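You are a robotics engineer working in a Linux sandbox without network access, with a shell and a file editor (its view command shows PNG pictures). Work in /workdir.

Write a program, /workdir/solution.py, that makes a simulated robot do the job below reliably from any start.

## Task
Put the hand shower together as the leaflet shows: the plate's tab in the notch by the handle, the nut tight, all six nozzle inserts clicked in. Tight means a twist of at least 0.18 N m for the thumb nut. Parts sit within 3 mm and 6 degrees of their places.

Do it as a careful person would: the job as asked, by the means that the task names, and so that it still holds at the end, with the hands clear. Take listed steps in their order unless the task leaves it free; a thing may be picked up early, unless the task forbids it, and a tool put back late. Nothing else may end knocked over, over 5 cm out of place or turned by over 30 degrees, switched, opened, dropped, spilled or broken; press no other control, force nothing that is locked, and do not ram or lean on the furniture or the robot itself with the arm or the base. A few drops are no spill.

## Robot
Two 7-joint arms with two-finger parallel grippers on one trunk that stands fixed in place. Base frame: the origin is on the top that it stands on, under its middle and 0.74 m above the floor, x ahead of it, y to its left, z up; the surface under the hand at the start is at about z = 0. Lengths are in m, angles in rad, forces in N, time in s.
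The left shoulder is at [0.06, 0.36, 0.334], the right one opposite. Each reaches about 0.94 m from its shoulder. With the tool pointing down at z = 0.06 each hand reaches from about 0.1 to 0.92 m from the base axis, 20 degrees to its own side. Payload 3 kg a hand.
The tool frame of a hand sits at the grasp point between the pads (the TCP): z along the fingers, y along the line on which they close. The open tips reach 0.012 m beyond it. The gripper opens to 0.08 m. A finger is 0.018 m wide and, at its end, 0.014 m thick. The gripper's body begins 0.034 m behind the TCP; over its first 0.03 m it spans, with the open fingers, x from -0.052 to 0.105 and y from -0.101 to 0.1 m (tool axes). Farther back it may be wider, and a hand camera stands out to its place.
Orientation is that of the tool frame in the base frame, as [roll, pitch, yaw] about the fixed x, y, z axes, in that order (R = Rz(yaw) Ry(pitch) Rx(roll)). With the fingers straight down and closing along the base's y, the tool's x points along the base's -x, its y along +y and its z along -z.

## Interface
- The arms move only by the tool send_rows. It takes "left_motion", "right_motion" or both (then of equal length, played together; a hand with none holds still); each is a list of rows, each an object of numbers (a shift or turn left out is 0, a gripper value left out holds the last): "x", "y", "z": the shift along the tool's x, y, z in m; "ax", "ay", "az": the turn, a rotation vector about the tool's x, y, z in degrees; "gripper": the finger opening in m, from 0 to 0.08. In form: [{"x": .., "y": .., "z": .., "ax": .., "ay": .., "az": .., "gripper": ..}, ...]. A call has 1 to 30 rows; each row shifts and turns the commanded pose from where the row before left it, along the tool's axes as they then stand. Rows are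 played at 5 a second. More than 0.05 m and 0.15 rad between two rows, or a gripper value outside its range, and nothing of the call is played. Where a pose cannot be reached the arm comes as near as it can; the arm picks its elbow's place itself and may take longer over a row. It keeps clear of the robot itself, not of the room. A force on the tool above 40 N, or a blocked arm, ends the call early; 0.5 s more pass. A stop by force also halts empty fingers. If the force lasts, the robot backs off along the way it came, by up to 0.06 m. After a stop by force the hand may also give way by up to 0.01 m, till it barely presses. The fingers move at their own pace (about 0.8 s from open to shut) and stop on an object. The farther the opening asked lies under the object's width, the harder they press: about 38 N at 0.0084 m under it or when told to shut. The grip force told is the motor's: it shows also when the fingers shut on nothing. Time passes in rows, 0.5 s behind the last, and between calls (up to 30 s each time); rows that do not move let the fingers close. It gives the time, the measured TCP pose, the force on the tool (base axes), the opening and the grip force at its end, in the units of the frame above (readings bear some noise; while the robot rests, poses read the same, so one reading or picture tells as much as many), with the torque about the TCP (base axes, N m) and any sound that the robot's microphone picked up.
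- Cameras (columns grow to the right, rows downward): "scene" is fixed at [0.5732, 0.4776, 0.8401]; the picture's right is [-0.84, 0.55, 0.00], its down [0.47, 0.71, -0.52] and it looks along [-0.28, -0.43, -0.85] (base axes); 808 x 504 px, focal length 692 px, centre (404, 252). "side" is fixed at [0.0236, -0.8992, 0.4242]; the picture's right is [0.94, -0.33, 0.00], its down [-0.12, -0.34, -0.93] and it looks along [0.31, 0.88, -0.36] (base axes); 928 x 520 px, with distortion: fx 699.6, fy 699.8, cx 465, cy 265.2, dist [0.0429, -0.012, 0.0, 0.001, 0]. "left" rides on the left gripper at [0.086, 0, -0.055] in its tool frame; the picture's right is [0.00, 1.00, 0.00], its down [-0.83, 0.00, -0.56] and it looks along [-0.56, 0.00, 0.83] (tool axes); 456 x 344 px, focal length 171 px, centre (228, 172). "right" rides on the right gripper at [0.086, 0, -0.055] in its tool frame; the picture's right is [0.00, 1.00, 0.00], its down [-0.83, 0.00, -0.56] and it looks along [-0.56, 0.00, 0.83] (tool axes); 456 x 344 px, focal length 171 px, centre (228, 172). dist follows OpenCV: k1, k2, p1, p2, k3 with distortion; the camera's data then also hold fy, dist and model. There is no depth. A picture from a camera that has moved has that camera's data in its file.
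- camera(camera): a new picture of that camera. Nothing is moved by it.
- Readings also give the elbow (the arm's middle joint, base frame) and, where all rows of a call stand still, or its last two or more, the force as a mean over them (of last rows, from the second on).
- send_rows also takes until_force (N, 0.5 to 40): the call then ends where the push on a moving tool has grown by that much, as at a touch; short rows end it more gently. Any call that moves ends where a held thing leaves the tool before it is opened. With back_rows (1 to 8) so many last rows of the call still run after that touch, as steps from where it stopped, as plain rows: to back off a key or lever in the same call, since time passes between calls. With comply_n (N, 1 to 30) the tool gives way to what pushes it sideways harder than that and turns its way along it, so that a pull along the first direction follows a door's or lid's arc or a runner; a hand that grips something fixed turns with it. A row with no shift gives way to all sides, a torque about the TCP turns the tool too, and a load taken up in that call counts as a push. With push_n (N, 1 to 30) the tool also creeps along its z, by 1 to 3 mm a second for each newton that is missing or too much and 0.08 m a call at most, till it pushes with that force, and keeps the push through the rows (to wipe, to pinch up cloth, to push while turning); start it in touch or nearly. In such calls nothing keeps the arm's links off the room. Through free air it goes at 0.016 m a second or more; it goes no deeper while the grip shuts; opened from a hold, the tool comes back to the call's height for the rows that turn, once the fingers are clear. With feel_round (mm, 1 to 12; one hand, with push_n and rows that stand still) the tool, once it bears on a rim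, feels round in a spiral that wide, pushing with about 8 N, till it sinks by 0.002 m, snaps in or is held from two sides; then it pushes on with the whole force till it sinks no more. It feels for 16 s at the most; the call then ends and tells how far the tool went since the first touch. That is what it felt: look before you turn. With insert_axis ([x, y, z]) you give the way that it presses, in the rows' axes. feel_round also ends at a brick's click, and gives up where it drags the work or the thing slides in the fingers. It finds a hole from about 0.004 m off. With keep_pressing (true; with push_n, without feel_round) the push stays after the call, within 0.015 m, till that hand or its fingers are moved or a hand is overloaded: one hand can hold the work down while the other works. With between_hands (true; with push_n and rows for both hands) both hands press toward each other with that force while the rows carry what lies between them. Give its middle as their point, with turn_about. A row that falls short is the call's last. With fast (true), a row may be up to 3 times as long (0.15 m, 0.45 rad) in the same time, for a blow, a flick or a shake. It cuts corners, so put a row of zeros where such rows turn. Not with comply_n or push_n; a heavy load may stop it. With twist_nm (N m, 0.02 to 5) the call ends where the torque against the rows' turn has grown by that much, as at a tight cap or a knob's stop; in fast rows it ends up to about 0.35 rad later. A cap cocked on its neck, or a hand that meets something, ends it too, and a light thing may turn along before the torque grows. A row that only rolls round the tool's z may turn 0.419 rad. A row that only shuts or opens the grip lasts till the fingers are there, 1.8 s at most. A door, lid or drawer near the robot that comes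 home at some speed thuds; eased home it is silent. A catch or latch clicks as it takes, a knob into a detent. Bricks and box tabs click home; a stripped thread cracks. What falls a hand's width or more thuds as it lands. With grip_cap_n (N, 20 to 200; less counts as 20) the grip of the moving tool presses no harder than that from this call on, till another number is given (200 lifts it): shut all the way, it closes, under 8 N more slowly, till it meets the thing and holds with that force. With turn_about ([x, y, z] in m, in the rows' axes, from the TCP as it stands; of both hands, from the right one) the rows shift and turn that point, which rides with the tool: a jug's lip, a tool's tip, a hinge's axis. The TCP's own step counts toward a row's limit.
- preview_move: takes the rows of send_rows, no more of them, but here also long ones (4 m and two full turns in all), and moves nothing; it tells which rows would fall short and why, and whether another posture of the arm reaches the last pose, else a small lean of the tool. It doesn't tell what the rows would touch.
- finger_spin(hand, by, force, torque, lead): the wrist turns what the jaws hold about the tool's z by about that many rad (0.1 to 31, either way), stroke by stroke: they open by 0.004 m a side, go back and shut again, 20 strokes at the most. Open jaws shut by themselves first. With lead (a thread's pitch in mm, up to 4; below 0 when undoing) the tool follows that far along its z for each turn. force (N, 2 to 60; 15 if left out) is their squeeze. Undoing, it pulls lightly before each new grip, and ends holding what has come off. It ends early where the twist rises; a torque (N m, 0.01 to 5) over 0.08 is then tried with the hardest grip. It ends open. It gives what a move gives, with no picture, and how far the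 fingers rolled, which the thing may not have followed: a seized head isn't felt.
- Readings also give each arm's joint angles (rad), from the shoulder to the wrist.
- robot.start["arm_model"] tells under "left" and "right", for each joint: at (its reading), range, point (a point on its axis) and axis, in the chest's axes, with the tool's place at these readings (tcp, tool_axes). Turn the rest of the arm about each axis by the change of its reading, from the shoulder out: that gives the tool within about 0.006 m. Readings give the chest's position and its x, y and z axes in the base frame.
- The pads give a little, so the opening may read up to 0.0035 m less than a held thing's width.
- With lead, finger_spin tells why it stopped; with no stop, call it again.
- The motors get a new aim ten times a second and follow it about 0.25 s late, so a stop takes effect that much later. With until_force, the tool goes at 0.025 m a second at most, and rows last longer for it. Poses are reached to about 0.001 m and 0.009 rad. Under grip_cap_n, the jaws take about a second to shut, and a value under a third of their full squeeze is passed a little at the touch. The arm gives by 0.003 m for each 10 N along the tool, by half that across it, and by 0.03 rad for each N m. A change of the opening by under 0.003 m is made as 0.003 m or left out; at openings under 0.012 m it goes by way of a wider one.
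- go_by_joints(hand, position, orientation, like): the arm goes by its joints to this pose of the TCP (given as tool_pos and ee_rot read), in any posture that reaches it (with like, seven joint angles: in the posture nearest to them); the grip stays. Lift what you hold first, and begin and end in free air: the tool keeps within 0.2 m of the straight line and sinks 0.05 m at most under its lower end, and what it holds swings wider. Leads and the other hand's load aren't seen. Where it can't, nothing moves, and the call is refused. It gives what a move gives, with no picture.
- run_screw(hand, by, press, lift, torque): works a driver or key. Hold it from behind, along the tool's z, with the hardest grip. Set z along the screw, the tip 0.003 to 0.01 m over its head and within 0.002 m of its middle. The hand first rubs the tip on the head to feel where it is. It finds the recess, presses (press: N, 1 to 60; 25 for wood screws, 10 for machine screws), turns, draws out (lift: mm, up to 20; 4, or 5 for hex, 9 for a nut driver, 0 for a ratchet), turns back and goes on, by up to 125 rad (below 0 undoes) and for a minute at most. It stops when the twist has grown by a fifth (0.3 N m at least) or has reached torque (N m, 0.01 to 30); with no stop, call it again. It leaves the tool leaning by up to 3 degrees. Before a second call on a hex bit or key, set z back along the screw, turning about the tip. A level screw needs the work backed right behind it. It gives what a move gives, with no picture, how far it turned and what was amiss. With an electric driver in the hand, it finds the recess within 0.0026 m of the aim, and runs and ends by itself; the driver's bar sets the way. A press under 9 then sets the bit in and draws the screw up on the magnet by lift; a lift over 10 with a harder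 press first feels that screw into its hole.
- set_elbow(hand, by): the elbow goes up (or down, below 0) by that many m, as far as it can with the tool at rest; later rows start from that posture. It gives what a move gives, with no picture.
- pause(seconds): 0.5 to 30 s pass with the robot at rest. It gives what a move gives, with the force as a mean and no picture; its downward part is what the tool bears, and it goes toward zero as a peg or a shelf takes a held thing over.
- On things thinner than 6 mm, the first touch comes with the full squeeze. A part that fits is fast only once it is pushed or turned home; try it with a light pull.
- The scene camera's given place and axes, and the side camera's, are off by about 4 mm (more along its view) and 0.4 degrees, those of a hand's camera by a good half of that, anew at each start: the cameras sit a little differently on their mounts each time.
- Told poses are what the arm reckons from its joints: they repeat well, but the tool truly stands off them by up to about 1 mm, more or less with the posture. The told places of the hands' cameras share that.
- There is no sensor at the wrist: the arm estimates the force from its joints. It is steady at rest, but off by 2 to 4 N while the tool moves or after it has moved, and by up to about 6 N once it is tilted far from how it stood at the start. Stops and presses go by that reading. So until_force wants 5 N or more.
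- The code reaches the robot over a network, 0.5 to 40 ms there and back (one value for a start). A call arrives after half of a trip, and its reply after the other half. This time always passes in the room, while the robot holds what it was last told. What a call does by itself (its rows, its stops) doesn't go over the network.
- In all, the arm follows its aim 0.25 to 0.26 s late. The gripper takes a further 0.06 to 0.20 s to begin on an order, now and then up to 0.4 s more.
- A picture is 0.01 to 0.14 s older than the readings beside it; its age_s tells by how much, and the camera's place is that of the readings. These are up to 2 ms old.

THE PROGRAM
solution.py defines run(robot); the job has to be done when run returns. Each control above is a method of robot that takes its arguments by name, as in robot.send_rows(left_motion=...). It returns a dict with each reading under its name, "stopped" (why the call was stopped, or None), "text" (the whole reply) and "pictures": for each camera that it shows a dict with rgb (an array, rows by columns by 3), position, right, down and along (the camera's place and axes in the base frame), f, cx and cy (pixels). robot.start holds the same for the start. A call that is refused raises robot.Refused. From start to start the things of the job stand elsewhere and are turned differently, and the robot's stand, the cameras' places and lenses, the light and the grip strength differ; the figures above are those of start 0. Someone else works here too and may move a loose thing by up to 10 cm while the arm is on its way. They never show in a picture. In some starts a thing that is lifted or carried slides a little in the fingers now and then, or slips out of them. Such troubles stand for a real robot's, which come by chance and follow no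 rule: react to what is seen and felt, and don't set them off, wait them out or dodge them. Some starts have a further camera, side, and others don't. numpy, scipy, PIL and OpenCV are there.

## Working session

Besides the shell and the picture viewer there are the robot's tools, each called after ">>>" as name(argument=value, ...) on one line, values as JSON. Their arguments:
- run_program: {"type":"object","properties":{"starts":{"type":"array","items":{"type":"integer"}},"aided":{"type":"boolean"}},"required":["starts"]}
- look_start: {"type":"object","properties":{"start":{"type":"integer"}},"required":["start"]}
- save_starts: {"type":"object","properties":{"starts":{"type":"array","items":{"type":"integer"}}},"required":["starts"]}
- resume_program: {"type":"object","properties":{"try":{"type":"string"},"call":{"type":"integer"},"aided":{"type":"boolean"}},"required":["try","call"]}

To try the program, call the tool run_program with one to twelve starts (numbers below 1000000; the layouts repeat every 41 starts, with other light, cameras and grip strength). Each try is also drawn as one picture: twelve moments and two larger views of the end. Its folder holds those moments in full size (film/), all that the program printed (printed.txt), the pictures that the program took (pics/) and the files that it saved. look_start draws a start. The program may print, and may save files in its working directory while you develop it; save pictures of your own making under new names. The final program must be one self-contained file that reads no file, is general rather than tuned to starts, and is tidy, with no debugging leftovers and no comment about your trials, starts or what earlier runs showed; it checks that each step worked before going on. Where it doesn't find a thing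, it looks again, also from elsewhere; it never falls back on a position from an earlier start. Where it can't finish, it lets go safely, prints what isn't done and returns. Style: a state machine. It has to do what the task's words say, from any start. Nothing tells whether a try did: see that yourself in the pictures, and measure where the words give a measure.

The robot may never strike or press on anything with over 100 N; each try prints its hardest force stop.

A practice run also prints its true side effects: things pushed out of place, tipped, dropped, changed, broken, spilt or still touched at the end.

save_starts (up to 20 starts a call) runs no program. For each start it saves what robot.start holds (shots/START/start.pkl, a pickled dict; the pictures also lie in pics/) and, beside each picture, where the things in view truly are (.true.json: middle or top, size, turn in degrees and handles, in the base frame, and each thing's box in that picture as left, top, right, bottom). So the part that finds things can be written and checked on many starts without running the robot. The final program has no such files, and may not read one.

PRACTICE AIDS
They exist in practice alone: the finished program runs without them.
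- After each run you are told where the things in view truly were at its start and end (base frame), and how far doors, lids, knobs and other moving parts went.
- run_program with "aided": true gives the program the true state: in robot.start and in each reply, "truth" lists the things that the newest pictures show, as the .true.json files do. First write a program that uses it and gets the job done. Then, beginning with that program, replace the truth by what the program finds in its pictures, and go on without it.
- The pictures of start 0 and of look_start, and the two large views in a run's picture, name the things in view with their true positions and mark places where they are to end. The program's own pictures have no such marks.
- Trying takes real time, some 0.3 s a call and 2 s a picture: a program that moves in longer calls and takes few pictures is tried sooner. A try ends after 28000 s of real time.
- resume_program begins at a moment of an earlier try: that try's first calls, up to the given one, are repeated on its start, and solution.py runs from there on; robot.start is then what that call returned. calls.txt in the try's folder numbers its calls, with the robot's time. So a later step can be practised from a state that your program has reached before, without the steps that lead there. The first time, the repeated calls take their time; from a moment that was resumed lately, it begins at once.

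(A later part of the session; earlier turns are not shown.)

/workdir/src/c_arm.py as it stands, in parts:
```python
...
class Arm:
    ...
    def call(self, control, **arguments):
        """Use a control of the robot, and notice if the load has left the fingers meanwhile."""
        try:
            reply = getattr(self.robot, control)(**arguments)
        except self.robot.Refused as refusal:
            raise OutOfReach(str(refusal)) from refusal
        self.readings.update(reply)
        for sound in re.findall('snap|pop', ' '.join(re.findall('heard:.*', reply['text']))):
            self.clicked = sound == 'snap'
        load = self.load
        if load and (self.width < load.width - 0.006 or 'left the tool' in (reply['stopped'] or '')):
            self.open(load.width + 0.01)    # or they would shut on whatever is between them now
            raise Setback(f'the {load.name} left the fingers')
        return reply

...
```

```bash
cd /workdir; sed -n 900,1280p solution.py
```

```text
            grasp = backed((lie.middle, axes), 0.006)
            return [(backed(grasp, 0.07)[0], pointing_down(heading)), backed(grasp, 0.03), grasp]
        yield route, headings


def view_pose(point, heading, height, slant):
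    """The upright tool pose at this height whose camera sees point at this slant from straight down."""
    axes, camera_height = pointing_down(heading), height - CAMERA[2]
    camera = at_height(point, camera_height) + slant * (camera_height - point[2]) * ray(heading)
    return camera - axes @ CAMERA, axes


class Job:
    """The state machine. A state is a method that returns the next state. If it raises a Setback
    instead, the hand draws back and the state is entered again."""

    MOST_SETBACKS = 15      # for one part

    def __init__(self, robot):
        readings = dict(robot.start)
        self.left, self.right = Arm(robot, 'left', readings), Arm(robot, 'right', readings)
        self.arm = self.right       # the arm at work
        self.to_fit = [DISC, ROTOR, PLATE, RING, NUT] + [INSERT] * 6
        self.empty_holes = list(range(6))
        self.places = {part: [] for part in self.to_fit}    # where loose parts were last seen
        self.strays = []            # points near which a dropped part may lie
        self.lost_at = WORK_SPOT    # where the hand was when it had the part no more
        self.head = None            # the axis of the body's head, and its handle's direction
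        self.leaflet = None
        self.board = None           # in which the inserts stand
        self.in_hand = None         # the load's place in the tool frame
        self.nut_turns = 0.0
        self.secured = False        # whether the present nut is tight, or the insert has clicked
        self.tries = 0              # to grasp a stray, or to fit the load
        self.vain_searches = 0      # for a stray, since the last grasp
        self.setbacks = 0
        self.random = np.random.default_rng(0)

    def run(self):
        state = self.start
        while state:
            try:
                state = state()
            except Setback as setback:
                self.set_back(f'{state.__name__}: {setback}')
                self.attempt(self.arm.draw_back)
            if state and self.setbacks > self.MOST_SETBACKS:
                state = self.give_up

    def set_back(self, reason):
        print(reason)
        self.setbacks += 1

    @property
    def part(self):
        return self.to_fit[0]

    # -- states

    def start(self):
        for arm in (self.left, self.right):
            point, axes = arm.pose
            height = max(point[2], 0.32)
            arm.move((at_height(point, height), axes), 0.005)
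            arm.move((np.array([min(point[0], 0.36), point[1], height]), axes), 0.005)
        self.hand_work_to(self.left)
        return self.survey_table

    def survey_table(self):
        views = self.survey([DISC, ROTOR, PLATE, RING])
        self.leaflet = find_leaflet(views) or self.leaflet
        self.head = next(iter(scan(views, BODY_SHAPE)), self.head)
        if not (self.head and self.leaflet):
            raise Setback('the shower body or the leaflet is not in sight')
        return self.calibrate_left

    def calibrate_left(self):
        if not self.search(PLATE):
            return self.survey_table
        self.places[PLATE] = [self.calibrate(PLATE.shape, self.places[PLATE].pop())]
        return self.pick

    def pick(self):
        part = self.part
        if part is NUT and not self.places[NUT]:
            return self.fetch_nut
        if part is NUT and not self.right.gripping:
            return self.hold_handle
        self.hand_work_to(self.right if part is INSERT else self.left)
        if not self.search(part):
            return self.fetch_stray
        grasps = self.upright_grasps()
        if not grasps:
            return self.fetch_nut if part is NUT else self.lift_out
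        view, place = self.take(grasps)
        if part is NUT and view.pit(place.point + part.height * UP) > 0.08:
            return self.turn_over
        return self.put_in_hole if part is INSERT else self.put_on_stud

    def lift_out(self):
        """Take a part that has to go elsewhere first, with the hand and the lean that reach it."""
        part = self.part
        if not self.search(part):
            return self.fetch_stray
        for arm in (self.arm, self.other_arm):
            self.hand_work_to(arm).open(part.width + 0.02)
            self.prepare(leave_out=part)
            for lean in np.roll(LEANS, -self.setbacks):
                grasps = self.ranked(grasp_route(part, self.places[part][0].point), product(HEADINGS, (lean, -lean)))
                if grasps:
                    self.take(grasps)
                    return self.set_down
        raise OutOfReach(f'the {part.name} is out of reach')

    def fetch_stray(self):
        """Take up a dropped part and bring it to a free spot. If it lies on its side or head there,
        it is taken with the hand leaning one way, to be set down leaning the other."""
        part = self.part
        usual, other = (self.right, self.left) if part in (NUT, INSERT) else (self.left, self.right)
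        self.hand_work_to(other if self.vain_searches % 2 or self.setbacks % 9 > 6 else usual).open(part.width + 0.008)
        views, lie = self.find_stray()
        if not lie:     # a missing insert is looked for again once the others are out of the way
            self.vain_searches += 1
            return self.pick if self.places[part] and self.vain_searches > 2 else self.check
        place = Place(at_height(lie.middle, 0), lie.yaw)
        if lie.tilt < 0.2 and lie.floor < 0.004 and part is INSERT:
            self.prepare()
            route = grasp_route(part, place.point)
            grasps = self.ranked(route, product(HEADINGS, [0.0]))
            if grasps:
                self.grasp(route(self.enter(route, options=grasps)), place)
                return self.put_in_hole
        elif lie.tilt < 0.2 and lie.floor < 0.004:
            self.places[part] = scan(views, part.shape)
            if self.places[part]:
                return self.pick
        to_turn = part is not PLATE and apart(lie.middle, self.free_spot()) < 0.05
        self.grasp(self.go_over_stray(lie, to_turn), place, within=0.01)
        self.set_back(f'the {part.name} lay tilted by {np.degrees(lie.tilt):.0f} degrees')
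        turned = to_turn and abs(self.in_hand.lean) > 0.1
        self.in_hand = self.in_hand._replace(lean=turned * (TURNING_LEANS.sum() - self.in_hand.lean))
        return self.set_down_stray

    def turn_over(self):
        """Pass a part that is upside down to the right hand, which takes it from the opposite side."""
        part, giver, taker = self.part, self.left, self.right
        if not giver.load:
            self.hand_work_to(self.other_arm)
            return self.check
        heading = bearing(taker.planner.shoulder - giver.planner.shoulder)

        def offer(roll):
            axes = pointing_down(heading, np.pi / 2) @ turn(2, roll)
            return MEETING - axes @ self.in_hand.point, axes

        def grip(roll):
            axes = pointing_down(heading + np.pi, np.pi / 2) @ turn(2, roll)
            return MEETING + (part.hold - part.height) * ray(heading), axes

        self.arm = taker
        taker.draw_back()
        taker.open(part.width + 0.02)
        self.prepare()
        roll = self.enter(lambda roll: [backed(grip(roll), 0.1)], np.radians([45, -45]))
        self.arm = giver
        self.prepare()
        self.enter(lambda roll: [offer(roll)], [roll])
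        taker.move(backed(grip(roll), 0.03))
        taken = not taker.feel(grip(roll)) and taker.shut(part.width)
        (giver if taken else taker).open(part.width + 0.02)
        self.attempt(lambda: taker.move(backed(grip(roll), 0.1), 0.005))
        if not taken:
            raise Setback(f'the {taker.hand} hand does not get the {part.name}')
        taker.load, self.in_hand = part, Hold(np.array([0, 0, part.hold]), 0.0, 0.0)
        self.attempt(self.park)
        self.arm = taker
        self.set_back(f'the {part.name} lay upside down')
        return self.set_down

    def set_down(self):
        if not self.arm.load:
            return self.check
        place = self.lay_down()
        self.setbacks += 1
        if self.part is INSERT:
            return self.fetch_stray
        self.places[self.part].insert(0, place)
        return self.pick

    def set_down_stray(self):
        """Lay a stray down pointing along the table, where the hand has room to lean over it."""
        if not self.arm.load:
            return self.check
        self.lay_down(np.radians([75, 90, 105, 255, 270, 285]) - self.in_hand.yaw)
        return self.fetch_stray

    def put_on_stud(self):
        arm, part = self.arm, self.part
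        if not arm.load:
            return self.check
        self.tries += 1
        if self.tries > 2:
            return self.set_down
        seat = self.line_up()
        if part is NUT:
            seat, self.nut_turns = raised(seat, NUT_TURNS * NUT_PITCH), 0.0
        self.lower_to(seat, 0.0025 if part is NUT else 0.009)
        if part is NUT:
            return self.screw_down
        arm.let_go()
        return self.check

    def check(self):
        """Look whether the present part sits where it belongs."""
        part, notch, self.lost_at, self.tries = self.part, self.head.yaw, self.arm.pose[0], 0
        view = self.attempt(lambda: self.find_head(self.head_shape(with_part=True)))
        marks, enough = part.fitted or part.shape.marks[:1], 0.65 if part is INSERT else 0.8
        if not view or view.match(marks, self.seat_point(), self.head.yaw, 0.9).min() < enough:
            self.set_back(f'the {part.name} is not in its place')
            self.strays = []
            return self.fetch_stray
        if part is PLATE and abs(wrap(self.head.yaw - notch)) > TAB_PLAY:
            self.set_back("the plate's tab has missed the notch")
            self.places[PLATE], self.head = [Place(self.seat_point(), self.head.yaw)], Place(self.head.point, notch)
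            return self.pick
        if part in (NUT, INSERT) and not self.secured:
            return self.grip_again if part is NUT else self.press_home
        print(f'{part.name} fitted')
        self.to_fit.pop(0)
        self.setbacks, self.secured = 0, False
        if part is INSERT:
            self.empty_holes.pop(0)
        return self.finish if not self.to_fit else self.slide_body if part is RING else self.pick

    def slide_body(self):
        """Draw the body by its ring to where both arms reach it; the handle trails behind."""
        arm = self.hand_work_to(self.left)
        self.find_head()
        onward = np.clip(self.head.point[1] + 0.08 - WORK_SPOT[1], 0, 0.16)     # a second slide goes farther
        spot = WORK_SPOT + onward * np.array([0.5, 1, 0])

        def route(heading):
            grip, end = (grasp_pose(RING, at_height(point, RING.seat), heading) for point in (self.head.point, spot))
            return [view_pose(self.head.point, heading, 0.14, 0.2), raised(grip, 0.025), grip, end, raised(end, 0.04)]

        arm.open(RING.width + 0.02)
        self.prepare(leave_out='head')
        heading = self.enter(route, HEADINGS)
        self.see_head()
        _, above, grip, end, _ = route(heading)
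        arm.move(above, 0.001)
        if arm.feel(grip) or not arm.shut(RING.width):
            raise Setback('no grip on the spray ring')
        arm.play(arm.rows_to([end], 0.008))
        self.head = Place(at_height(arm.pose[0], 0), self.head.yaw)
        arm.let_go()
        return self.calibrate_right

    def calibrate_right(self):
        self.hand_work_to(self.right)
        self.find_head()
        self.head = self.calibrate(self.head_shape(), self.head)
        return self.pick

    def fetch_nut(self):
        """The right hand brings the nut to where the left can take it."""
        self.hand_work_to(self.right)
        self.survey([NUT, INSERT])
        return self.lift_out

    def hold_handle(self):
        arm = self.hand_work_to(self.right)
        self.find_head()
        point, along = self.head

        def route(choice):
            side, lean = choice
            axes = pointing_down(along + side * np.pi, lean if side else -lean)
            grip = at_height(point + 0.165 * ray(along), 0.022), axes
            return [(clear_of(grip), axes), backed(grip, 0.04), grip]

        arm.open(0.055)
        self.prepare(leave_out='head', also=[Post(point, 0.125, 0.085, 0.4)])
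        grips = self.ranked(route, [(side, lean) for side in (0, 1) for lean in (0.45, 0.52, 0.6, 0.9, 1.0)])
        if not grips:
            self.set_back('the handle is out of reach')
            return self.slide_body
        self.prepare(leave_out='head')
        _, near, grip = route(self.enter(route, options=grips))
        arm.move(near)
        if arm.feel(grip) or not arm.shut(HANDLE_WIDTH):
            raise Setback('no grip on the handle')
        self.arm = self.left
        return self.pick if self.places[NUT] else self.grip_again

    def screw_down(self):
        """Turn the nut stroke by stroke in a light grip, till it bears the twist of a firm one."""
        arm = self.arm
        if not arm.is_down:
            return self.put_on_stud
        arm.load, start = None, arm.pose
        while self.nut_turns < 2 * NUT_TURNS:
            if not arm.shut(NUT.width, 20):
                raise Setback('the thumb nut is not between the fingers')
            sink = NUT_PITCH / 15 if arm.pose[0][2] > NUT.seat + NUT.hold + 0.001 else 0
            resisted = arm.play([{'az': 24, 'z': sink}] * 6, twist_nm=0.2)['stopped']
            self.roll_back(start)
            if resisted or self.nut_turns > NUT_TURNS + 0.4:
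                if all(self.bears_twist(start, rows) for rows in (25, 8, 8)):
                    if self.nut_turns < NUT_TURNS - 1.2:
                        raise Setback('the thumb nut jams')
                    self.secured = True
                    arm.let_go()
                    return self.check
        self.nut_turns = NUT_TURNS
        raise Setback('the thumb nut does not get tight')

    def put_in_hole(self):
        arm = self.arm
        if not arm.load:
            return self.check
        self.tries += 1
        if self.tries > 2:
            return self.set_down
        seat = self.line_up()
        self.lower_to(seat, INSERT_PROUD)
        arm.press(22)
        arm.let_go()
        self.secured = arm.clicked
        return self.check

    def press_home(self):
        """Press with shut fingers on an insert that is in its hole, but has not clicked."""
        arm = self.arm
        arm.open(0.004)
        self.prepare(leave_out='head')
        heading = self.enter(self.fit_route(), self.fit_headings())
        self.see_head()
        top = self.seat_point() + (INSERT.height + 0.012) * UP, pointing_down(heading)
        arm.move(raised(top, 0.015), 0.0006)
        arm.feel(raised(top, -0.002), 8)
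        if arm.pose[0][2] < top[0][2] + INSERT_PROUD:
            arm.press(24)
        arm.draw_back()
        if not arm.clicked:
            self.set_back('the insert does not click')
            self.strays = [self.head.point]
            return self.fetch_stray
        self.secured = True
        return self.check

    def grip_again(self):
        """Take hold of a nut that is on the stud, but not yet tight."""
        arm = self.arm
        if arm is self.right or not self.right.gripping:
            return self.hold_handle
        arm.open(NUT.width + 0.009)
        self.prepare(leave_out='head')
        heading = self.enter(self.fit_route(), self.fit_headings())
        self.see_head()
        grip = raised(grasp_pose(NUT, self.seat_point(), heading), 0.004)
        arm.move(raised(grip, 0.03), 0.0006)
        if arm.feel(grip) or not arm.shut(NUT.width):
            raise Setback('no grip on the thumb nut')
        return self.screw_down

    def finish(self):
        self.park()
        print('The hand shower is put together.')

    def give_up(self):
        if self.arm.load:
            self.attempt(self.lay_down)
        if self.arm.load:
            self.attempt(lambda: self.arm.feel((at_height(self.arm.pose[0], 0.016), self.arm.pose[1]), 6))
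        for self.arm in (self.arm, self.other_arm):
            self.attempt(self.arm.let_go)
            self.attempt(self.park)
        print('Not done:', ', '.join(part.name for part in self.to_fit) or 'parking the arms')

    # -- moving
```

```bash
cd /workdir; sed -n 1280,1640p solution.py
```

```text
    # -- moving

    @property
    def other_arm(self):
        return self.right if self.arm is self.left else self.left

    @staticmethod
    def attempt(action):
        try:
            return action()
        except Setback as setback:
            print(setback)

    def hand_work_to(self, arm):
        if arm is not self.arm:
            self.park()
            self.arm = arm
        arm.draw_back()
        return arm

    def roll_back(self, start):
        """Open from the nut and roll back to the start of the stroke, which is counted."""
        angle = gap(start, self.arm.pose)[1]
        self.arm.open(NUT.width + 0.009, then=[{'az': -np.degrees(angle) / 7}] * 7)
        self.nut_turns += angle / (2 * np.pi)

    def bears_twist(self, start, rows):
        """Whether the nut, firmly gripped and slowly turned, stops the hand within so many rows."""
        stopped = self.arm.shut(NUT.width, 30) and self.arm.play([{'az': 2}] * rows, twist_nm=NUT_TORQUE)['stopped']
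        self.roll_back(start)
        return stopped

    def body_solids(self):
        if not self.head:
            return []
        point, yaw = self.head
        return [Post(point, 0.056, 0, 0.035 if PLATE in self.to_fit else 0.05), Post(point, 0.017, 0, 0.06),
                Box(at_height(point + 0.13 * ray(yaw), 0.016), (0.075, 0.014, 0.016), turn(2, yaw))]

    def filled_holes(self):
        point, yaw = self.head
        return [point + HOLE_CIRCLE * ray(yaw + angle) for angle in HOLE_ANGLES[:6 - len(self.empty_holes)]]

    def known_inserts(self):
        """Columns round the inserts that are fitted or wait their turn."""
        points = self.filled_holes() + [place.point for place in self.places[INSERT]]
        return [Post(point, 0.013, -1, 1) for point in points]

    def head_solids(self):
        """The body in more detail, with the parts that are fitted to it, all a little smaller than they are."""
        point = self.head.point
        fitted = [(part, point) for part in (DISC, ROTOR, PLATE, RING, NUT) if part not in self.to_fit]
        fitted += [(INSERT, hole) for hole in self.filled_holes()]
        solids = [Post(point, 0.005, 0, 0.056), Post(point, 0.05, 0, 0.012), Post(point, 0.056, 0, 0.035, 0.0505)]
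        solids += [post for part, axis in fitted for post in posts(part, at_height(axis, part.seat))]
        handle = self.body_solids()[-1]
        return [post._replace(radius=post.radius - 0.002, top=post.top - 0.001) for post in solids] + [handle]

    def loose_solids(self, leave_out=None):
        """The parts that wait their turn, and the inserts' board."""
        solids = [post for part, places in self.places.items() if part is not leave_out
                  for place in places for post in posts(part, place.point)]
        return solids + [self.board] if self.board and leave_out is not INSERT else solids

    def room_solids(self):
        return FIXTURES + [leaflet_box(self.leaflet)] + self.other_arm.planner.base

    def prepare(self, leave_out=None, also=()):
        """Tell the planner of the arm at work what is in the way now."""
        arm, other = self.arm, self.other_arm
        obstacles = self.room_solids() + self.loose_solids(leave_out) + list(also)
        if leave_out != 'head':
            obstacles += self.body_solids()
        centres, radii = other.planner.balls(other.q[None])
        arm.planner.obstacles, arm.planner.other_arm = obstacles, (centres[0], radii)
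        arm.planner.opening, arm.planner.load_radius = arm.width, arm.load.radius if arm.load else 0

    def ranked(self, route, choices):
        """(cost, choice, first posture) for the choices whose route the arm can follow."""
        choices = list(choices)
        found = self.arm.planner.rank([route(choice) for choice in choices], self.arm.q)
        return [(cost, choices[k], q) for k, (cost, q) in found.items()]

    def enter(self, route, choices=None, options=None):
        """Travel to the start of the easiest route; after setbacks, others get their turn."""
        options = options or self.ranked(route, choices)
        chance = self.random.uniform(0, 0.3 * min(self.setbacks, 5), len(options))
        for k in np.argsort([option[0] for option in options] + chance)[:4]:
            _, choice, q = options[k]
            first, *rest = route(choice)
            try:
                self.arm.travel(first, q)
            except OutOfReach:
                continue
            if not rest or self.arm.reaches(rest):
                return choice
        raise OutOfReach(f'the {self.arm.hand} arm finds no way there')

    def enter_first(self, routes):
        """Travel to the start of the first of these routes that has a choice in reach; gives its poses."""
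        for route, choices in routes:
            with suppress(OutOfReach):
                return route(self.enter(route, choices))
        raise OutOfReach(f'the {self.arm.hand} arm finds no way there')

    def park(self):
        """Take the hand aside, and turn the arm's shoulder away from where the other arm works."""
        self.prepare(also=[Post(self.arm.planner.shoulder * (3, 0.72, 1), 0.045, 0.28, 0.39)])
        self.enter(lambda heading: [(PARKING[self.arm.hand], pointing_down(heading))], HEADINGS)

    def upright_grasps(self):
        """The ways to take the part from straight above. The plate has to end with its tab at the handle."""
        part, place = self.part, self.places[self.part][0]
        self.arm.open(part.width + 0.02)
        self.prepare(leave_out=part)
        grasps = self.ranked(grasp_route(part, place.point), [(heading, 0.0) for heading in HEADINGS])
        if part is not PLATE or not grasps:
            return grasps
        self.prepare(leave_out='head')
        turned = [heading + self.head.yaw - place.yaw for _, (heading, _), _ in grasps]
        onward = self.arm.planner.rank([self.fit_route()(heading) for heading in turned], self.arm.q)
        return [(grasps[k][0] + cost, *grasps[k][1:]) for k, (cost, _) in onward.items()]

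    def fit_route(self):
        """For a heading: the pose to look at the head from, and the way down to the part's seat."""
        def route(heading):
            seat = grasp_pose(self.part, self.seat_point(), heading)
            look = view_pose(self.head.point, heading, *((0.18, 0.1) if self.part is PLATE else (0.15, 0.15)))
            poses = [look, raised(seat, 0.065 - self.part.seat), seat]
            if self.part is NUT:
                poses += [(seat[0], pointing_down(heading + swing)) for swing in (0.5, -0.6, -1.8, -3.0)]
            return poses
        return route

    def fit_headings(self):
        """The plate's tab has to meet the notch; by an insert, the fingers have room only along the rim."""
        if self.part is PLATE:
            return [self.head.yaw - self.in_hand.yaw]
        if self.part is INSERT:
            return self.head.yaw + HOLE_ANGLES[self.empty_holes[0]] + np.array([0, np.pi])
        return HEADINGS

    def take(self, grasps):
        """Grasp the present part after a close look at it, and lift it; gives that view and the part's place."""
        arm, part, expected = self.arm, self.part, self.places[self.part][0]
        self.prepare(leave_out=part)
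        choice = self.enter(grasp_route(part, expected.point), options=grasps)
        view = arm.look()
        place = sight(view, part.shape, expected, 0.025)
        if not place:
            self.places[part].pop(0)
            raise Setback(f'the {part.name} is no longer there')
        self.places[part][0] = place
        if apart(place.point, expected.point) > 0.012:
            raise Setback(f'the {part.name} has moved')
        self.grasp(grasp_route(part, place.point)(choice), place)
        self.places[part].pop(0)
        return view, place

    def go_over_stray(self, lie, to_turn):
        """Travel to the best route to a dropped part for which one of the arms has room; gives that route."""
        part, self.tries = self.part, self.tries + 1
        for arm in (self.arm, self.other_arm):
            self.hand_work_to(arm).open(part.width + (0.02 if part is PLATE else 0.008))
            self.prepare(leave_out='head', also=self.head_solids())
            routes = plate_routes(lie) if part is PLATE else stray_routes(part, lie, to_turn, self.tries)
            with suppress(OutOfReach):
                return self.enter_first(routes)
        raise OutOfReach(f'there is no room for the fingers by the {part.name}')

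    def grasp(self, route, place, within=0.0025):
        arm, part, (_, near, grasp) = self.arm, self.part, route
        heading, lean = heading_and_lean(grasp[1])
        arm.move(near, 0.0006)
        arm.feel(grasp)
        point, axes = arm.pose
        if gap(arm.pose, grasp)[0] > within:
            raise Setback(f'the fingers do not get round the {part.name}')
        if not arm.shut(part.width):
            raise Setback(f'no grip on the {part.name}: the fingers are {arm.width:.3f} apart')
        arm.load, arm.clicked, self.tries, self.vain_searches = part, False, 0, 0
        self.in_hand = Hold((place.point - point) @ axes * (1, 0, 1), place.yaw - heading, lean)
        self.attempt(arm.lift)
        self.attempt(arm.draw_back)     # in case the part has slipped out on the way up

    def free_spot(self):
        """A spot on the table that is easy to reach, with room all round."""
        self.prepare()
        near = WORK_SPOT + ((0.06, -0.24, 0) if self.part is INSERT else (0.08, 0.08, 0))
        spots = grid(near, 0.16, 0.02)
        room = np.min([obstacle.distance(spots + 0.005 * UP) for obstacle in self.arm.planner.obstacles], axis=0)
        return spots[np.argmax(np.minimum(room, self.part.radius + 0.06) - 0.1 * np.linalg.norm(spots - near, axis=1))]

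    def lay_down(self, *best_headings):
        """Put the load on the free spot; gives its place there."""
        arm, spot = self.arm, self.free_spot()
        ways = product(self.in_hand.lean * np.array([1, 0.7, 0]), (*best_headings, HEADINGS))
        down = self.enter_first((grasp_route(None, spot), product(headings, [lean])) for lean, headings in ways)[-1]
        arm.move(raised(down, 0.028))
        arm.feel(raised(down, 0.001), 6, step=0.002)
        self.strays = [spot]
        arm.let_go()
        return Place(spot, heading_and_lean(down[1])[0] + self.in_hand.yaw)

    def line_up(self):
        """Bring the load just over its seat after a look at the head; gives the tool's pose at the seat."""
        arm, part = self.arm, self.part
        self.prepare(leave_out='head')
        heading = self.enter(self.fit_route(), self.fit_headings())
        yaw_before = self.head.yaw
        self.see_head()
        axes = pointing_down(heading + self.head.yaw - yaw_before)
        seat = self.seat_point() - axes @ self.in_hand.point, axes
        arm.move(raised(seat, 0.072 - part.seat))
        arm.move(raised(seat, part.entry + 0.009 - part.seat), 0.0003)
        return seat

    def lower_to(self, seat, within):
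        """Lower the load to its seat; where it catches on the way, feel round for the opening."""
        arm = self.arm
        for attempt in range(3):
            if attempt < 2:
                arm.feel(raised(seat, -0.003), 8)
            else:
                arm.play([{}] * 3, push_n=8, feel_round=3)
            if arm.clicked or arm.pose[0][2] < seat[0][2] + within:
                return
        raise Setback(f'the {self.part.name} does not go down')

    # -- looking

    def head_shape(self, with_part=False):
        """How the head looks now, or once the present part is in its place."""
        if PLATE in self.to_fit[with_part:]:
            return BODY_SHAPE
        if self.part is PLATE:
            return plate_shape(0.04, self.empty_holes, HANDLE, STUD)
        return plate_shape(0.04, self.empty_holes[with_part and self.part is INSERT:], HANDLE)

    def seat_point(self):
        point = at_height(self.head.point, self.part.seat)
        if self.part is INSERT:
            return point + HOLE_CIRCLE * ray(self.head.yaw + HOLE_ANGLES[self.empty_holes[0]])
        return point

    def look_at(self, point, height, slant, headings=HEADINGS):
        self.prepare()
        self.enter(lambda heading: [view_pose(point, heading, height, slant)], headings)
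        return self.arm.look()

    def looks_at(self, point, height, slant, heading_sets, most):
        """Views of a point, one for each set of headings that is in reach."""
        views = []
        for headings in heading_sets:
            if len(views) < most:
                with suppress(OutOfReach):
                    views.append(self.look_at(point, height, slant, headings))
        return views

    def looks_round(self, point, height):
        """Views of a point from two to four sides; close to the arm's base, from higher and farther out."""
        outward = ray(bearing(point - self.arm.planner.shoulder))
        for out in (0, 0.04, 0.08):
            views = self.looks_at(point + out * outward, height + out, 0.55, HEADINGS.reshape(4, -1)[:, :4], most=4)
            if len(views) > 1:
                return views
        return []

    def survey(self, parts=(), spots=None):
        """Look over this arm's side of the table; after setbacks, from other places and directions."""
        views, spread = [], min(self.setbacks, 3)
        for spot in spots or SURVEY_SPOTS[self.arm.hand]:
            spot = at_height(spot[:2] + spread * self.random.uniform(-0.025, 0.025, 2), 0)
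            across = np.pi / 2 + spread * self.random.uniform(-0.3, 0.3) + np.array([0, np.pi, 0.4, np.pi - 0.4])
            views += self.looks_at(spot, 0.22, 0.1 if self.arm.load is PLATE else 0.4, [across, HEADINGS], most=1)
        for part in parts:
            self.places[part] = scan(views, part.shape, INSERT_FOOT * (part is INSERT), self.to_fit.count(part),
                                     keep_off=self.body_solids())
        if len(self.places[INSERT]) >= 5:
            self.board = find_board(self.places[INSERT])
        return views

    def search(self, part):
        """Whether the part's place is known, after a new survey if need be."""
        if not self.places[part]:
            self.survey([part])
        if not self.places[part]:
            self.set_back(f'the {part.name} is not in sight')
        return bool(self.places[part])

    def find_stray(self):
        """Views of the dropped part from all round, and how it lies: on the table, the board or the head."""
        part, found = self.part, []
        bases = [Post(arm.planner.shoulder, 0.12, 0, 0.1) for arm in (self.left, self.right)]
        known = self.room_solids() + bases + self.known_inserts()
        if not self.strays:
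            places = scan(self.survey(), blob(part), most=3, keep_off=known + self.body_solids())
            points = [place.point for place in places if apart(place.point, self.head.point) > 0.06]
            self.strays = sorted(points + [self.head.point], key=lambda point: apart(point, self.lost_at))
        while self.strays and not any(lie.score > 0.8 for _, lie in found):
            near, reach = self.strays.pop(0), 0.03
            on_head = apart(near, self.head.point) <= 0.06
            if on_head:
                view = self.attempt(self.find_head)
                near, reach = self.head.point, 0.075
                if part is PLATE and view and view.match(DISC.shape.marks[:1], at_height(near, DISC.seat)) > 0.8:
                    known.append(Post(near, 0.04, 0, 1))    # the disc shows, so the plate is not over it
            views = self.looks_round(near, 0.045 + reach + part.radius)
            solids = self.head_solids() + self.loose_solids()
            if views:
                found.append((views, how_it_lies(views, part, near, reach, solids, keep_off=known)))
            if views and on_head and part is NUT:
                off_plate = [Post(near, 0.026, 0, 1), Post(near, 1, -1, 0.04)]
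                lie = how_it_lies(views, NUT_ON_PLATE, near, 0.06, solids, keep_off=off_plate)
                found += [(views, lie)] * int(lie.score > 0.78)
        views, lie = max(found, key=lambda fit: fit[1].score, default=([], None))
        self.strays = [at_height(lie.middle, 0)] if lie and lie.score > 0.8 else []
        enough = 0.78 if part is NUT and self.vain_searches < 2 else 0.68   # much else is as grey as the nut
        return views, lie if lie and lie.score > enough else None

    def see_head(self):
        """Measure the head from where the hand is; if it has moved, plans for its old place are void."""
        head = sight(self.arm.look(), self.head_shape(), self.head, 0.015)
        if not head:
            self.find_head()
            raise Setback('the shower head has moved')
        self.head = head

    def find_head(self, *other_shapes):
        """Look at the head from close by, after a search if it is not where it was; gives the view."""
        shapes = [*other_shapes, self.head_shape()]
        nearby = [self.head.point + (0, y, 0) for y in (-0.09, 0, 0.09)]
        for spots in (None, nearby, SURVEY_SPOTS[self.arm.hand]):
            views = self.survey(spots=spots) if spots else []
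            guess = next((place for shape in shapes for place in scan(views, shape)), self.head)
            view = self.look_at(guess.point, *((0.18, 0.1) if self.arm.load is PLATE else (0.14, 0.2)))
            for shape in shapes:
                head = sight(view, shape, guess, 0.015)
                if head:
                    self.head = head
                    return view
        raise Setback('the shower head is not in sight')

    def calibrate(self, shape, place):
        """Find how the camera sits on the hand from views all round the face plate; gives its place."""
        arm, views = self.arm, []
        for heading, height in ((np.pi, 0.25), (1.0, 0.12), (np.pi, 0.1), (-1.0, 0.12)):
            views.append(self.look_at(place.point, height, 0.25, heading + np.array([0, -0.3, 0.3, -0.6, 0.6])))
            seen = sight(views[-1], shape, place, 0.02)
            if not seen:
                raise Setback('the face plate is no longer there')
            arm.mount, place = fit_mount(views, shape, [place] * (len(views) - 1) + [seen])
        return place


def run(robot):
    Job(robot).run()
```

View /workdir/runs/066_start189/film.png

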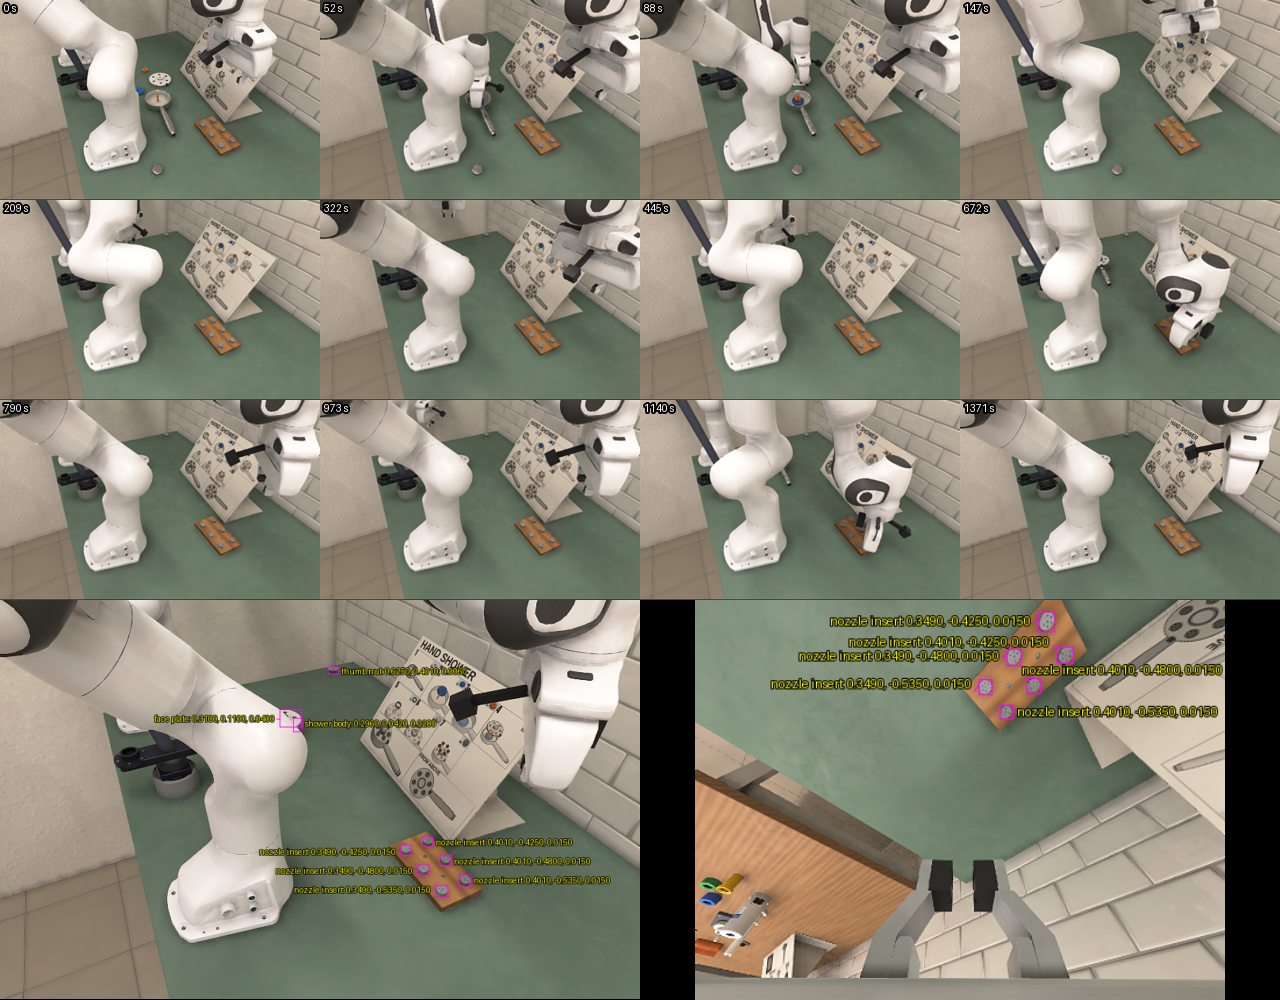

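```bash
cd /workdir; cp solution.py sol_v066.py; cp -r src src_v066; ls runs/066_start189 | head; ls runs/066_start189/pics | wc -l; grep -n -i "left the\|force\|thud\|heard" runs/066_start189/calls.txt | grep -v until_force | head -20; head -c 1500 runs/066_start189/calls.txt; cat src/z_dev.py; cat src/t_drop.py
```

```text
calls.txt
film
film.png
pics
printed.txt
solution.py
478
1 0.8 s send_rows
2 2.6 s send_rows
3 3.4 s send_rows
4 4.0 s send_rows
5 6.3 s go_by_joints
6 8.8 s go_by_joints
7 8.8 s camera
8 9.9 s go_by_joints
9 9.9 s camera
10 11.8 s go_by_joints
11 13.6 s go_by_joints
12 13.6 s camera
13 15.2 s go_by_joints
14 15.2 s camera
15 22.4 s go_by_joints
16 22.4 s camera
17 24.2 s go_by_joints
18 24.2 s camera
19 25.9 s go_by_joints
20 25.9 s camera
21 27.9 s go_by_joints
22 29.8 s go_by_joints
23 31.8 s go_by_joints
24 31.8 s camera
25 32.8 s send_rows
26 34.6 s go_by_joints
27 34.6 s preview_move
28 34.6 s camera
29 35.6 s send_rows
30 37.0 s send_rows
31 37.7 s send_rows
32 39.8 s send_rows
33 41.4 s send_rows
34 43.3 s send_rows
35 44.4 s send_rows
36 45.7 s go_by_joints
37 45.7 s preview_move
38 45.7 s camera
39 46.9 s send_rows
40 47.6 s send_rows
41 49.2 s send_rows
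42 52.4 s send_rows
43 53.3 s send_rows
44 54.4 s send_rows
45 55.4 s go_by_joints
46 55.4 s camera
47 56.4 s send_rows
48 58.4 s go_by_joints
49 58.4 s preview_move
50 58.4 s camera
51 59.5 s send_rows
52 60.2 s send_rows
53 61.1 s send_rows
54 63.2 s send_rows
55 64.3 s send_rows
56 66.3 s send_rows
57 67.4 s send_rows
58 69.2 s go_by_joints
59 69.2 s preview_move
60 69.2 s camera
61 70.3 s send_rows
62 71.0 s send_rows
63 71.7 s send_rows
64 72.4 s send_rows
65 75.8 s send_rows
66 76.7 s send_rows
67 77.8 s send_rows
68 78.8 s go_by_joints
69 78.8 s camera
70 79.8 s send_rows
71 81.9 s go_by_joints
72 81.9 s preview_move
73 81.9 s camera
74 83.6 s send_rows
75 84.3 s s

# ---- development hooks
import sys, pickle, time, inspect, traceback, builtins
np.set_printoptions(precision=4, suppress=True, linewidth=200)
COUNT = [0]
LAST = {}
HOVER_LOOK = False


def log(*a):
    with open('x_dev.txt', 'a') as f:
        builtins.print(*a, file=f)


def print(*a):
    log('>>', *a)
    if 'fitted' not in str(a[0]) and not ('PLAN' in globals() and 'Not done' not in str(a[0])):
        builtins.print(*a)


def install(robot):
    real_camera = robot.camera

    def look(self):
        reply = real_camera(camera=self.hand)
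        picture = reply['pictures'][self.hand]
        stack = [f.function for f in inspect.stack()[1:6] if f.function not in ('look_at', 'see_head')]
        e = dict(n=COUNT[0], hand=self.hand, pic=picture, pose=self.pose, width=self.width, stack=stack, q=self.q,
                 truth=reply.get('truth'), load=self.load and self.load.name, t=self.readings['t'], in_hand=JOB.in_hand and tuple(JOB.in_hand),
                 part=JOB.to_fit[0].name if JOB.to_fit else None, left=len(JOB.to_fit), mount=self.mount, head=JOB.head and tuple(JOB.head), empty=list(JOB.empty_holes))
        with open('x_log.pkl', 'ab') as f:
            pickle.dump(e, f)
        log(f'      look {COUNT[0]} {stack[:2]} t={self.readings["t"]}')
        COUNT[0] += 1
        LAST['truth'] = reply.get('truth')
        if self.load and reply.get('truth') and JOB.in_hand:
            p, R = self.pose
            near = [t for t in reply['truth'] if t['name'] == self.load.name and t['centre'][2] > 0.045 and apart(t['centre'], p) < .02]
            for t in near:
                foot = np.array(t['centre']) - self.load.height / 2 * UP - (self.load is PLATE) * .0035 * ray(np.radians(t['yaw']))
                d = ((foot - p) @ R - JOB.in_hand.point) * 1e3
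                dy = np.degrees(wrap(np.radians(t['yaw']) - heading_and_lean(R)[0] - JOB.in_hand.yaw)) * (self.load is PLATE)
                log('      SLID' if max(abs(d).max(), abs(dy), t['tilt']) > 1.8 else '      in hand', self.load.name, d.round(1), 'tilt', t['tilt'], 'dyaw', round(dy, 1), 'w', self.width)
        return View(picture, self.mount, self.load)
    Arm.look = look
    real_call = Arm.call

    def call(self, control, **arguments):
        before = self.readings.get('text')
        try:
            return real_call(self, control, **arguments)
        except OutOfReach as e:
            log('      refused', control, str(e)[:50], self.hand, 'from', self.q.round(2), 'to', (np.array(arguments.get('like', 0)) * JOINT_SIGNS[self.hand]).round(2), self.pose[0], np.round(arguments.get('position', 0), 3), 'load', self.load and self.load.name)
            raise
        finally:
            text = self.readings.get('text') or ''
            if self.planner.obstacles:
                centres, radii = self.planner.balls(self.q[None])
                gaps = [(o.distance(centres) - radii).min() for o in self.planner.obstacles[:9]]
                if min(gaps) < 0.012 or self.planner.slack(self.q[None]).min() < -0.1:
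                    log('      close', self.hand, control, int(np.argmin(gaps)), round(min(gaps), 3), self.q.round(2))
            stops = self.readings.get('stops so far')
            if stops != LAST.get('stops'):
                LAST['stops'] = stops
                print('STOP', stops, [f.function for f in inspect.stack()[1:6]], self.hand, self.readings['t'], self.pose[0], self.readings[self.hand + '_force'])
            if text is not before:
                notes = [l for l in text.split('\n') if l and not l.startswith(('left_', 'right_', 'chest', 't:', 'left joints', 'right joints', 'stops so far'))]
                special = {k: v for k, v in arguments.items() if k in ('until_force', 'push_n', 'feel_round')}
                if notes or special:
                    log('      note', self.hand, control, special, self.readings['t'], self.pose[0], self.readings[self.hand + '_force'], 'w', self.width, [n[:230] for n in notes])
    Arm.call = call
    real_match = View.match

    def match(self, marks, points, yaws=0.0, unseen=0.4):
        r = real_match(self, marks, points, yaws, unseen)
        if unseen == 0.9 and sys._getframe(1).f_code.co_name == 'check':
            log('      CHECK', JOB.part.name, r.round(2))
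        return r
    View.match = match
    global how_it_lies
    real_lies = how_it_lies

    def how_it_lies(views, part, near, reach, *more, **k):
        look = part.look
        lie = real_lies(views, part, near, reach, *more, **k)
        ts = sorted([t for t in LAST.get('truth') or [] if t['name'] == part.name], key=lambda t: apart(t['centre'], lie.middle))
        t = ts and ts[0]
        log(f'   LIE {COUNT[0] - len(views)}+{len(views)} {look} reach {reach} score {lie.score:.2f} at', (lie.middle * 1e3).round().astype(int), f'tilt {np.degrees(lie.tilt):.0f} yaw {np.degrees(lie.yaw):.0f}',
            t and f"| true off {((np.array(t['centre']) - lie.middle) * 1e3).round().astype(int)} tilt {t['tilt']} from head {apart(t['centre'], JOB.head.point) * 1e3:.0f}")
        with open('x_lies.pkl', 'ab') as f:
            pickle.dump(dict(n=COUNT[0] - len(views), count=len(views), part=part.name, look=look, near=near, reach=reach, to_fit=[p.name for p in JOB.to_fit]), f)
        return lie
    real_over = Job.go_over_stray

    def go_over_stray(self, lie, leans):
        route = real_over(self, lie, leans)
        p, R = route[-1]
        h, l = np.degrees(heading_and_lean(R))
        log(f'   LIE grasp heading {h:.0f} lean {l:.0f} off', ((p - lie.middle) @ R * 1e3).round(), f'radial {np.degrees(bearing(lie.middle - self.head.point)):.0f}')
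        return route
    Job.go_over_stray = go_over_stray
    real_line_up = Job.line_up

    def line_up(self):
        seat = real_line_up(self)
        log('      seat', seat[0])
        if HOVER_LOOK:
            self.arm.look()
        return seat
    Job.line_up = line_up
    for name in ('start survey_table calibrate_left pick lift_out fetch_stray turn_over set_down set_down_stray put_on_stud check slide_body calibrate_right fetch_nut '
                 'hold_handle screw_down put_in_hole press_home grip_again finish give_up').split():
        def wrap_state(f, name=name):
            def g(self):
                log(f'== {name} {self.to_fit[0].name if self.to_fit else ""} t={self.left.readings["t"]} cpu={time.process_time():.0f} turns={self.nut_turns:.2f}')
                return f(self)
            g.__name__ = name
            return g
        if hasattr(Job, name):
            setattr(Job, name, wrap_state(getattr(Job, name)))


def run(robot):
    global JOB
    if not hasattr(Job, 'installed'):
        install(robot)
        Job.installed = True
    JOB = Job(robot)
    JOB.run()


def run(robot):
    global JOB
    install(robot)
    JOB = job = Job(robot)
    arm = job.right
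    job.start()
    job.survey_table()
    job.hand_work_to(arm)
    job.search(PLATE) if False else None
    job.to_fit = [INSERT] * 6
    T = robot.camera(camera='side')['truth'] if 'side' in robot.start['pictures'] else robot.start['truth']
    ins = [t for t in T if t['name'] == INSERT.name]
    x, y = min(t['centre'][0] for t in ins), max(t['centre'][1] for t in ins)
    holes = [np.array([x + 0.052 * i, y - 0.055 * j, 0.006]) for i in (0, 1) for j in (0, 1, 2)]
    rng = np.random.default_rng(int(abs(x * y) * 1e5) + int(robot.start['right_tool_pos'][0] * 1e4))
    spots = [None, (0.3, -0.62, 0.06, 0.9), (0.42, -0.2, 0.10, 0.0), None, (0.25, -0.52, 0.045, 0.8), (0.36, -0.24, 0.05, 0.6)]
    for hole, spot in zip(holes, spots):
        try:
            arm.open(0.038)
            job.prepare()
            route = grasp_route(INSERT, hole)
            choice = job.enter(route, [(h, 0.0) for h in HEADINGS])
            _, near, grasp = route(choice)
            arm.move(near, 0.0006)
            arm.feel(grasp)
            arm.shut(0.0185)
            arm.move(raised(grasp, 0.063))
            if spot:
                pose = lambda h: [(np.array([spot[0], spot[1], 0.11]), pointing_down(h, spot[3]))]
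                h = job.enter(pose, HEADINGS)
                arm.move((np.array(spot[:3]), pointing_down(h, spot[3])))
            arm.open(0.04)
            arm.draw_back()
        except Setback as e:
            builtins.print(e)
            arm.draw_back()
    job.survey()
    found = {}
    with open('x_log.pkl', 'rb') as f:
        while True:
            try:
                e = pickle.load(f)
            except EOFError:
                break
            if e['hand'] == 'right':
                for t in e['truth']:
                    if t['name'] == INSERT.name:
                        found[tuple(np.round(t['centre'], 2))] = t
    for t in found.values():
        builtins.print(t['centre'], t['yaw'], t['tilt'])
        for h in (0, 1.6):
            try:
                job.look_at(np.array(t['centre']), 0.085, 0.6, h + np.array([0, np.pi, 0.4, np.pi + 0.4]))
            except Setback as e:
                builtins.print(e)
```

```bash
cd /workdir; for f in runs/0[3-6]*/printed.txt; do if grep -q "left the fingers" $f; then echo "$f: $(grep 'left the fingers' $f | sed 's/ left the fingers//' | tr '\n' ';') => $(tail -1 $f | cut -c1-30)"; fi; done | sed 's/runs\///; s/\/printed.txt//' | cut -c1-220 | grep -v "^05[3-9]\|^06[034]" | tail -40; cat src/t_stress.py; cat src/t_state.py; cat dev/resume.py | head -40
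```

```text
033_start31: the face plate;the face plate; => Not done: face plate, spray ri
033_start33: the flow disc;put_in_hole: the nozzle insert; => Not done: nozzle insert, nozzl
033_start35: put_in_hole: the nozzle insert; => Not done: nozzle insert, nozzl
033_start36: put_on_stud: the face plate;the face plate; => Not done: face plate, spray ri
034_start30:     raise Setback(f'the {lost.name}');<run_path>.Setback: the face plate; => TypeError: argument of type 'S
035_start76: put_on_stud: the spray ring;put_in_hole: the nozzle insert; => The hand shower is put togethe
035_start78: set_down: the thumb nut; => Not done: thumb nut, nozzle in
035_start80: put_on_stud: the flow disc;set_down: the rotor; => The hand shower is put togethe
035_start81: put_on_stud: the rotor; => The hand shower is put togethe
035_start82: the face plate;the nozzle insert; => The hand shower is put togethe
035_start84: put_on_stud: the spray ring; => The hand shower is put togethe
045_start103: put_on_stud: the flow disc; => Not done: thumb nut, nozzle in
046_start112: set_down: the spray ring; => The hand shower is put togethe
046_start117: put_on_stud: the spray ring;put_on_stud: the spray ring; => The hand shower is put togethe
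046_start120: set_down_stray: the nozzle insert; => Not done: nozzle insert, nozzl
052_start125: set_down: the thumb nut;put_in_hole: the nozzle insert; => The hand shower is put togethe
052_start126: put_on_stud: the flow disc; => The hand shower is put togethe
052_start127: put_in_hole: the nozzle insert; => The hand shower is put togethe
052_start128: set_down: the thumb nut; => The hand shower is put togethe
052_start129: put_on_stud: the thumb nut; => The hand shower is put togethe
052_start136: put_on_stud: the flow disc;the nozzle insert; => The hand shower is put togethe
065_start145: the flow disc; => The hand shower is put togethe
066_start189: set_down: the thumb nut; => Not done: thumb nut, nozzle in
066_start195: put_on_stud: the flow disc;the thumb nut; => Not done: thumb nut, nozzle in
066_start196: put_on_stud: the rotor;set_down: the thumb nut; => The hand shower is put togethe
066_start199: the nozzle insert; => The hand shower is put togethe


def tamper(job):
    rng = np.random.default_rng(int(abs(job.left.pose[0][0]) * 1e4) + SEED)
    todo = {p: list(k) for p, k in PLAN.items()}
    for name in ('put_on_stud', 'put_in_hole'):
        def state(real=getattr(job, name)):
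            arm, part = job.arm, job.part
            fresh = job.setbacks == 0 or todo.get(part.name) and part is not INSERT
            if arm.load and todo.get(part.name) and fresh:
                kind = todo[part.name].pop(0)
                job.setbacks = 0
                here = arm.pose[0]
                if kind == 'f':
                    return job.turn_over
                if kind == 'h':      # on or by the head
                    spot = job.head.point + (rng.uniform(0.02, 0.085) + 0.04 * (part is PLATE)) * ray(rng.uniform(-3.14, 3.14))
                elif kind == 's':    # just over the stud
                    spot = job.seat_point() + rng.uniform(0.003 if part is INSERT else 0.008, 0.03) * ray(rng.uniform(-3.14, 3.14))
                elif kind == 'n':    # near where it was taken
                    spot = here + rng.uniform(0, 0.07) * ray(rng.uniform(-3.14, 3.14))
                else:                # on the way
                    spot = here + rng.uniform(0.2, 0.8) * (job.head.point - here) + rng.uniform(0, 0.05) * ray(rng.uniform(-3.14, 3.14))
                spot = at_height(spot, 0.093 if kind == 's' else rng.uniform(0.095, 0.15))
                job.prepare()
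                try:
                    job.enter(lambda h: [(spot, pointing_down(h))], HEADINGS)
                except OutOfReach:
                    pass
                log(f'#### drop {kind} of {part.name} at {arm.pose[0].round(3)} head {job.head.point.round(3)}')
                arm.load = None
                step = rng.normal(0, 0.006, 2) * (kind not in 'hs')
                arm.play([{'gripper': part.width + 0.012, 'x': step[0], 'y': step[1]}] + [{'x': step[0], 'y': step[1]}] * 2 + [{}] * 2)
            elif not any(todo.values()) and arm.load and STOP and part is INSERT:
                return None
            return real()
        state.__name__ = name
        setattr(job, name, state)


def run(robot):
    global JOB
    install(robot)
    JOB = Job(robot)
    tamper(JOB)
    JOB.run()


def restore(job):
    job.left.mount, job.right.mount = np.array([-0.0005613121908053201, 0.0009405520245106388, 0.0016556569517236297, -0.003025756219357503, 0.0030663533976106596, 0.0014706333531638127]), np.array([9.089078447723239e-05, -0.0011095812693620358, 0.004010846571445981, -0.0025263017357262333, -8.474800753388978e-05, 0.0002965131809733888])
    job.leaflet = Place(np.array([0.4965146974174082, -0.16668415722119787, 0.0]), 0.01745329251994332)
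    job.head = Place(np.array([0.30099736466985016, 0.11033169408024815, 0.0]), -1.7112261946548417)
    job.to_fit = job.to_fit[-6:]
    job.empty_holes = [0, 1, 2, 3, 4, 5]
    job.arm = job.left
    for part in set(job.to_fit):
        job.places[part] = [Place(np.array(p), y) for p, y in {'flow disc': [], 'rotor': [], 'face plate': [], 'spray ring': [], 'thumb nut': [], 'nozzle insert': [([0.349, -0.375, 0.006], -1.5707963267948966), ([0.349, -0.43, 0.006], -1.5707963267948966), ([0.349, -0.485, 0.006], -1.5707963267948966), ([0.401, -0.375, 0.006], -1.5707963267948966), ([0.401, -0.43, 0.006], -1.5707963267948966), ([0.401, -0.485, 0.006], -1.5707963267948966)]}.get(part.name, [])]
    job.start = job.pick


def run(robot):
    global JOB
    if 'arm_model' not in robot.start:
        robot.start['arm_model'] = ARM_MODEL
    install(robot)
    JOB = Job(robot)
    restore(JOB)
    tamper(JOB)
    JOB.run()
# resume.py run 'pattern' [k]  -> src/t_state.py, prints the call number
import sys,re; sys.path.insert(0,'/workdir/dev')
from vis import *
run,pat=sys.argv[1:3];k=int(sys.argv[3]) if len(sys.argv)>3 else 0
line=[l for l in open(f'/workdir/runs/{run}/x_dev.txt') if l.startswith('== '+pat)][k]
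t=float(re.search(r't=([\d.]+)',line).group(1))
calls=[l.split() for l in open(f'/workdir/runs/{run}/calls.txt')]
n=max(int(c[0]) for c in calls if float(c[1])<=t+.01)
L=logs.load(run);E=[e for e in L if e['t']<=t];N=[e for e in L if e['t']>t][0]
M={h:([e['mount'] for e in L if e['hand']==h and e['t']<=N['t']] or [np.zeros(6)])[-1].tolist() for h in('left','right')}
leaf=[p for e in L for p in true_places(e['truth'],'leaflet')][0]
places={}
for name,P in PARTS.items():
    for e in L:
        if e['t']>t: break
        f=[p for p in true_places(e['truth'],name) if p.point[2]<.008]
        if name=='nozzle insert':
            if len(f)>len(places.get(name,[])) or len(f)==N['left']: places[name]=f
        elif true_places(e['truth'],name): places[name]=f
pl={n:[(p.point.tolist(),float(p.yaw)) for p in v] for n,v in places.items()}
open('/workdir/src/t_state.py','w').write(f'''

def restore(job):
    job.left.mount, job.right.mount = np.array({M['left']}), np.array({M['right']})
    job.leaflet = Place(np.array({leaf.point.tolist()}), {leaf.yaw})
    job.head = Place(np.array({N['head'][0].tolist()}), {N['head'][1]})
    job.to_fit = job.to_fit[-{N['left']}:]
    job.empty_holes = {N['empty']}
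    job.arm = job.{E[-1]['hand']}
    for part in set(job.to_fit):
        job.places[part] = [Place(np.array(p), y) for p, y in {pl}.get(part.name, [])]
    job.start = job.{pat.split()[0]}


def run(robot):
    global JOB
    if 'arm_model' not in robot.start:
        robot.start['arm_model'] = ARM_MODEL
    install(robot)
    JOB = Job(robot)
```

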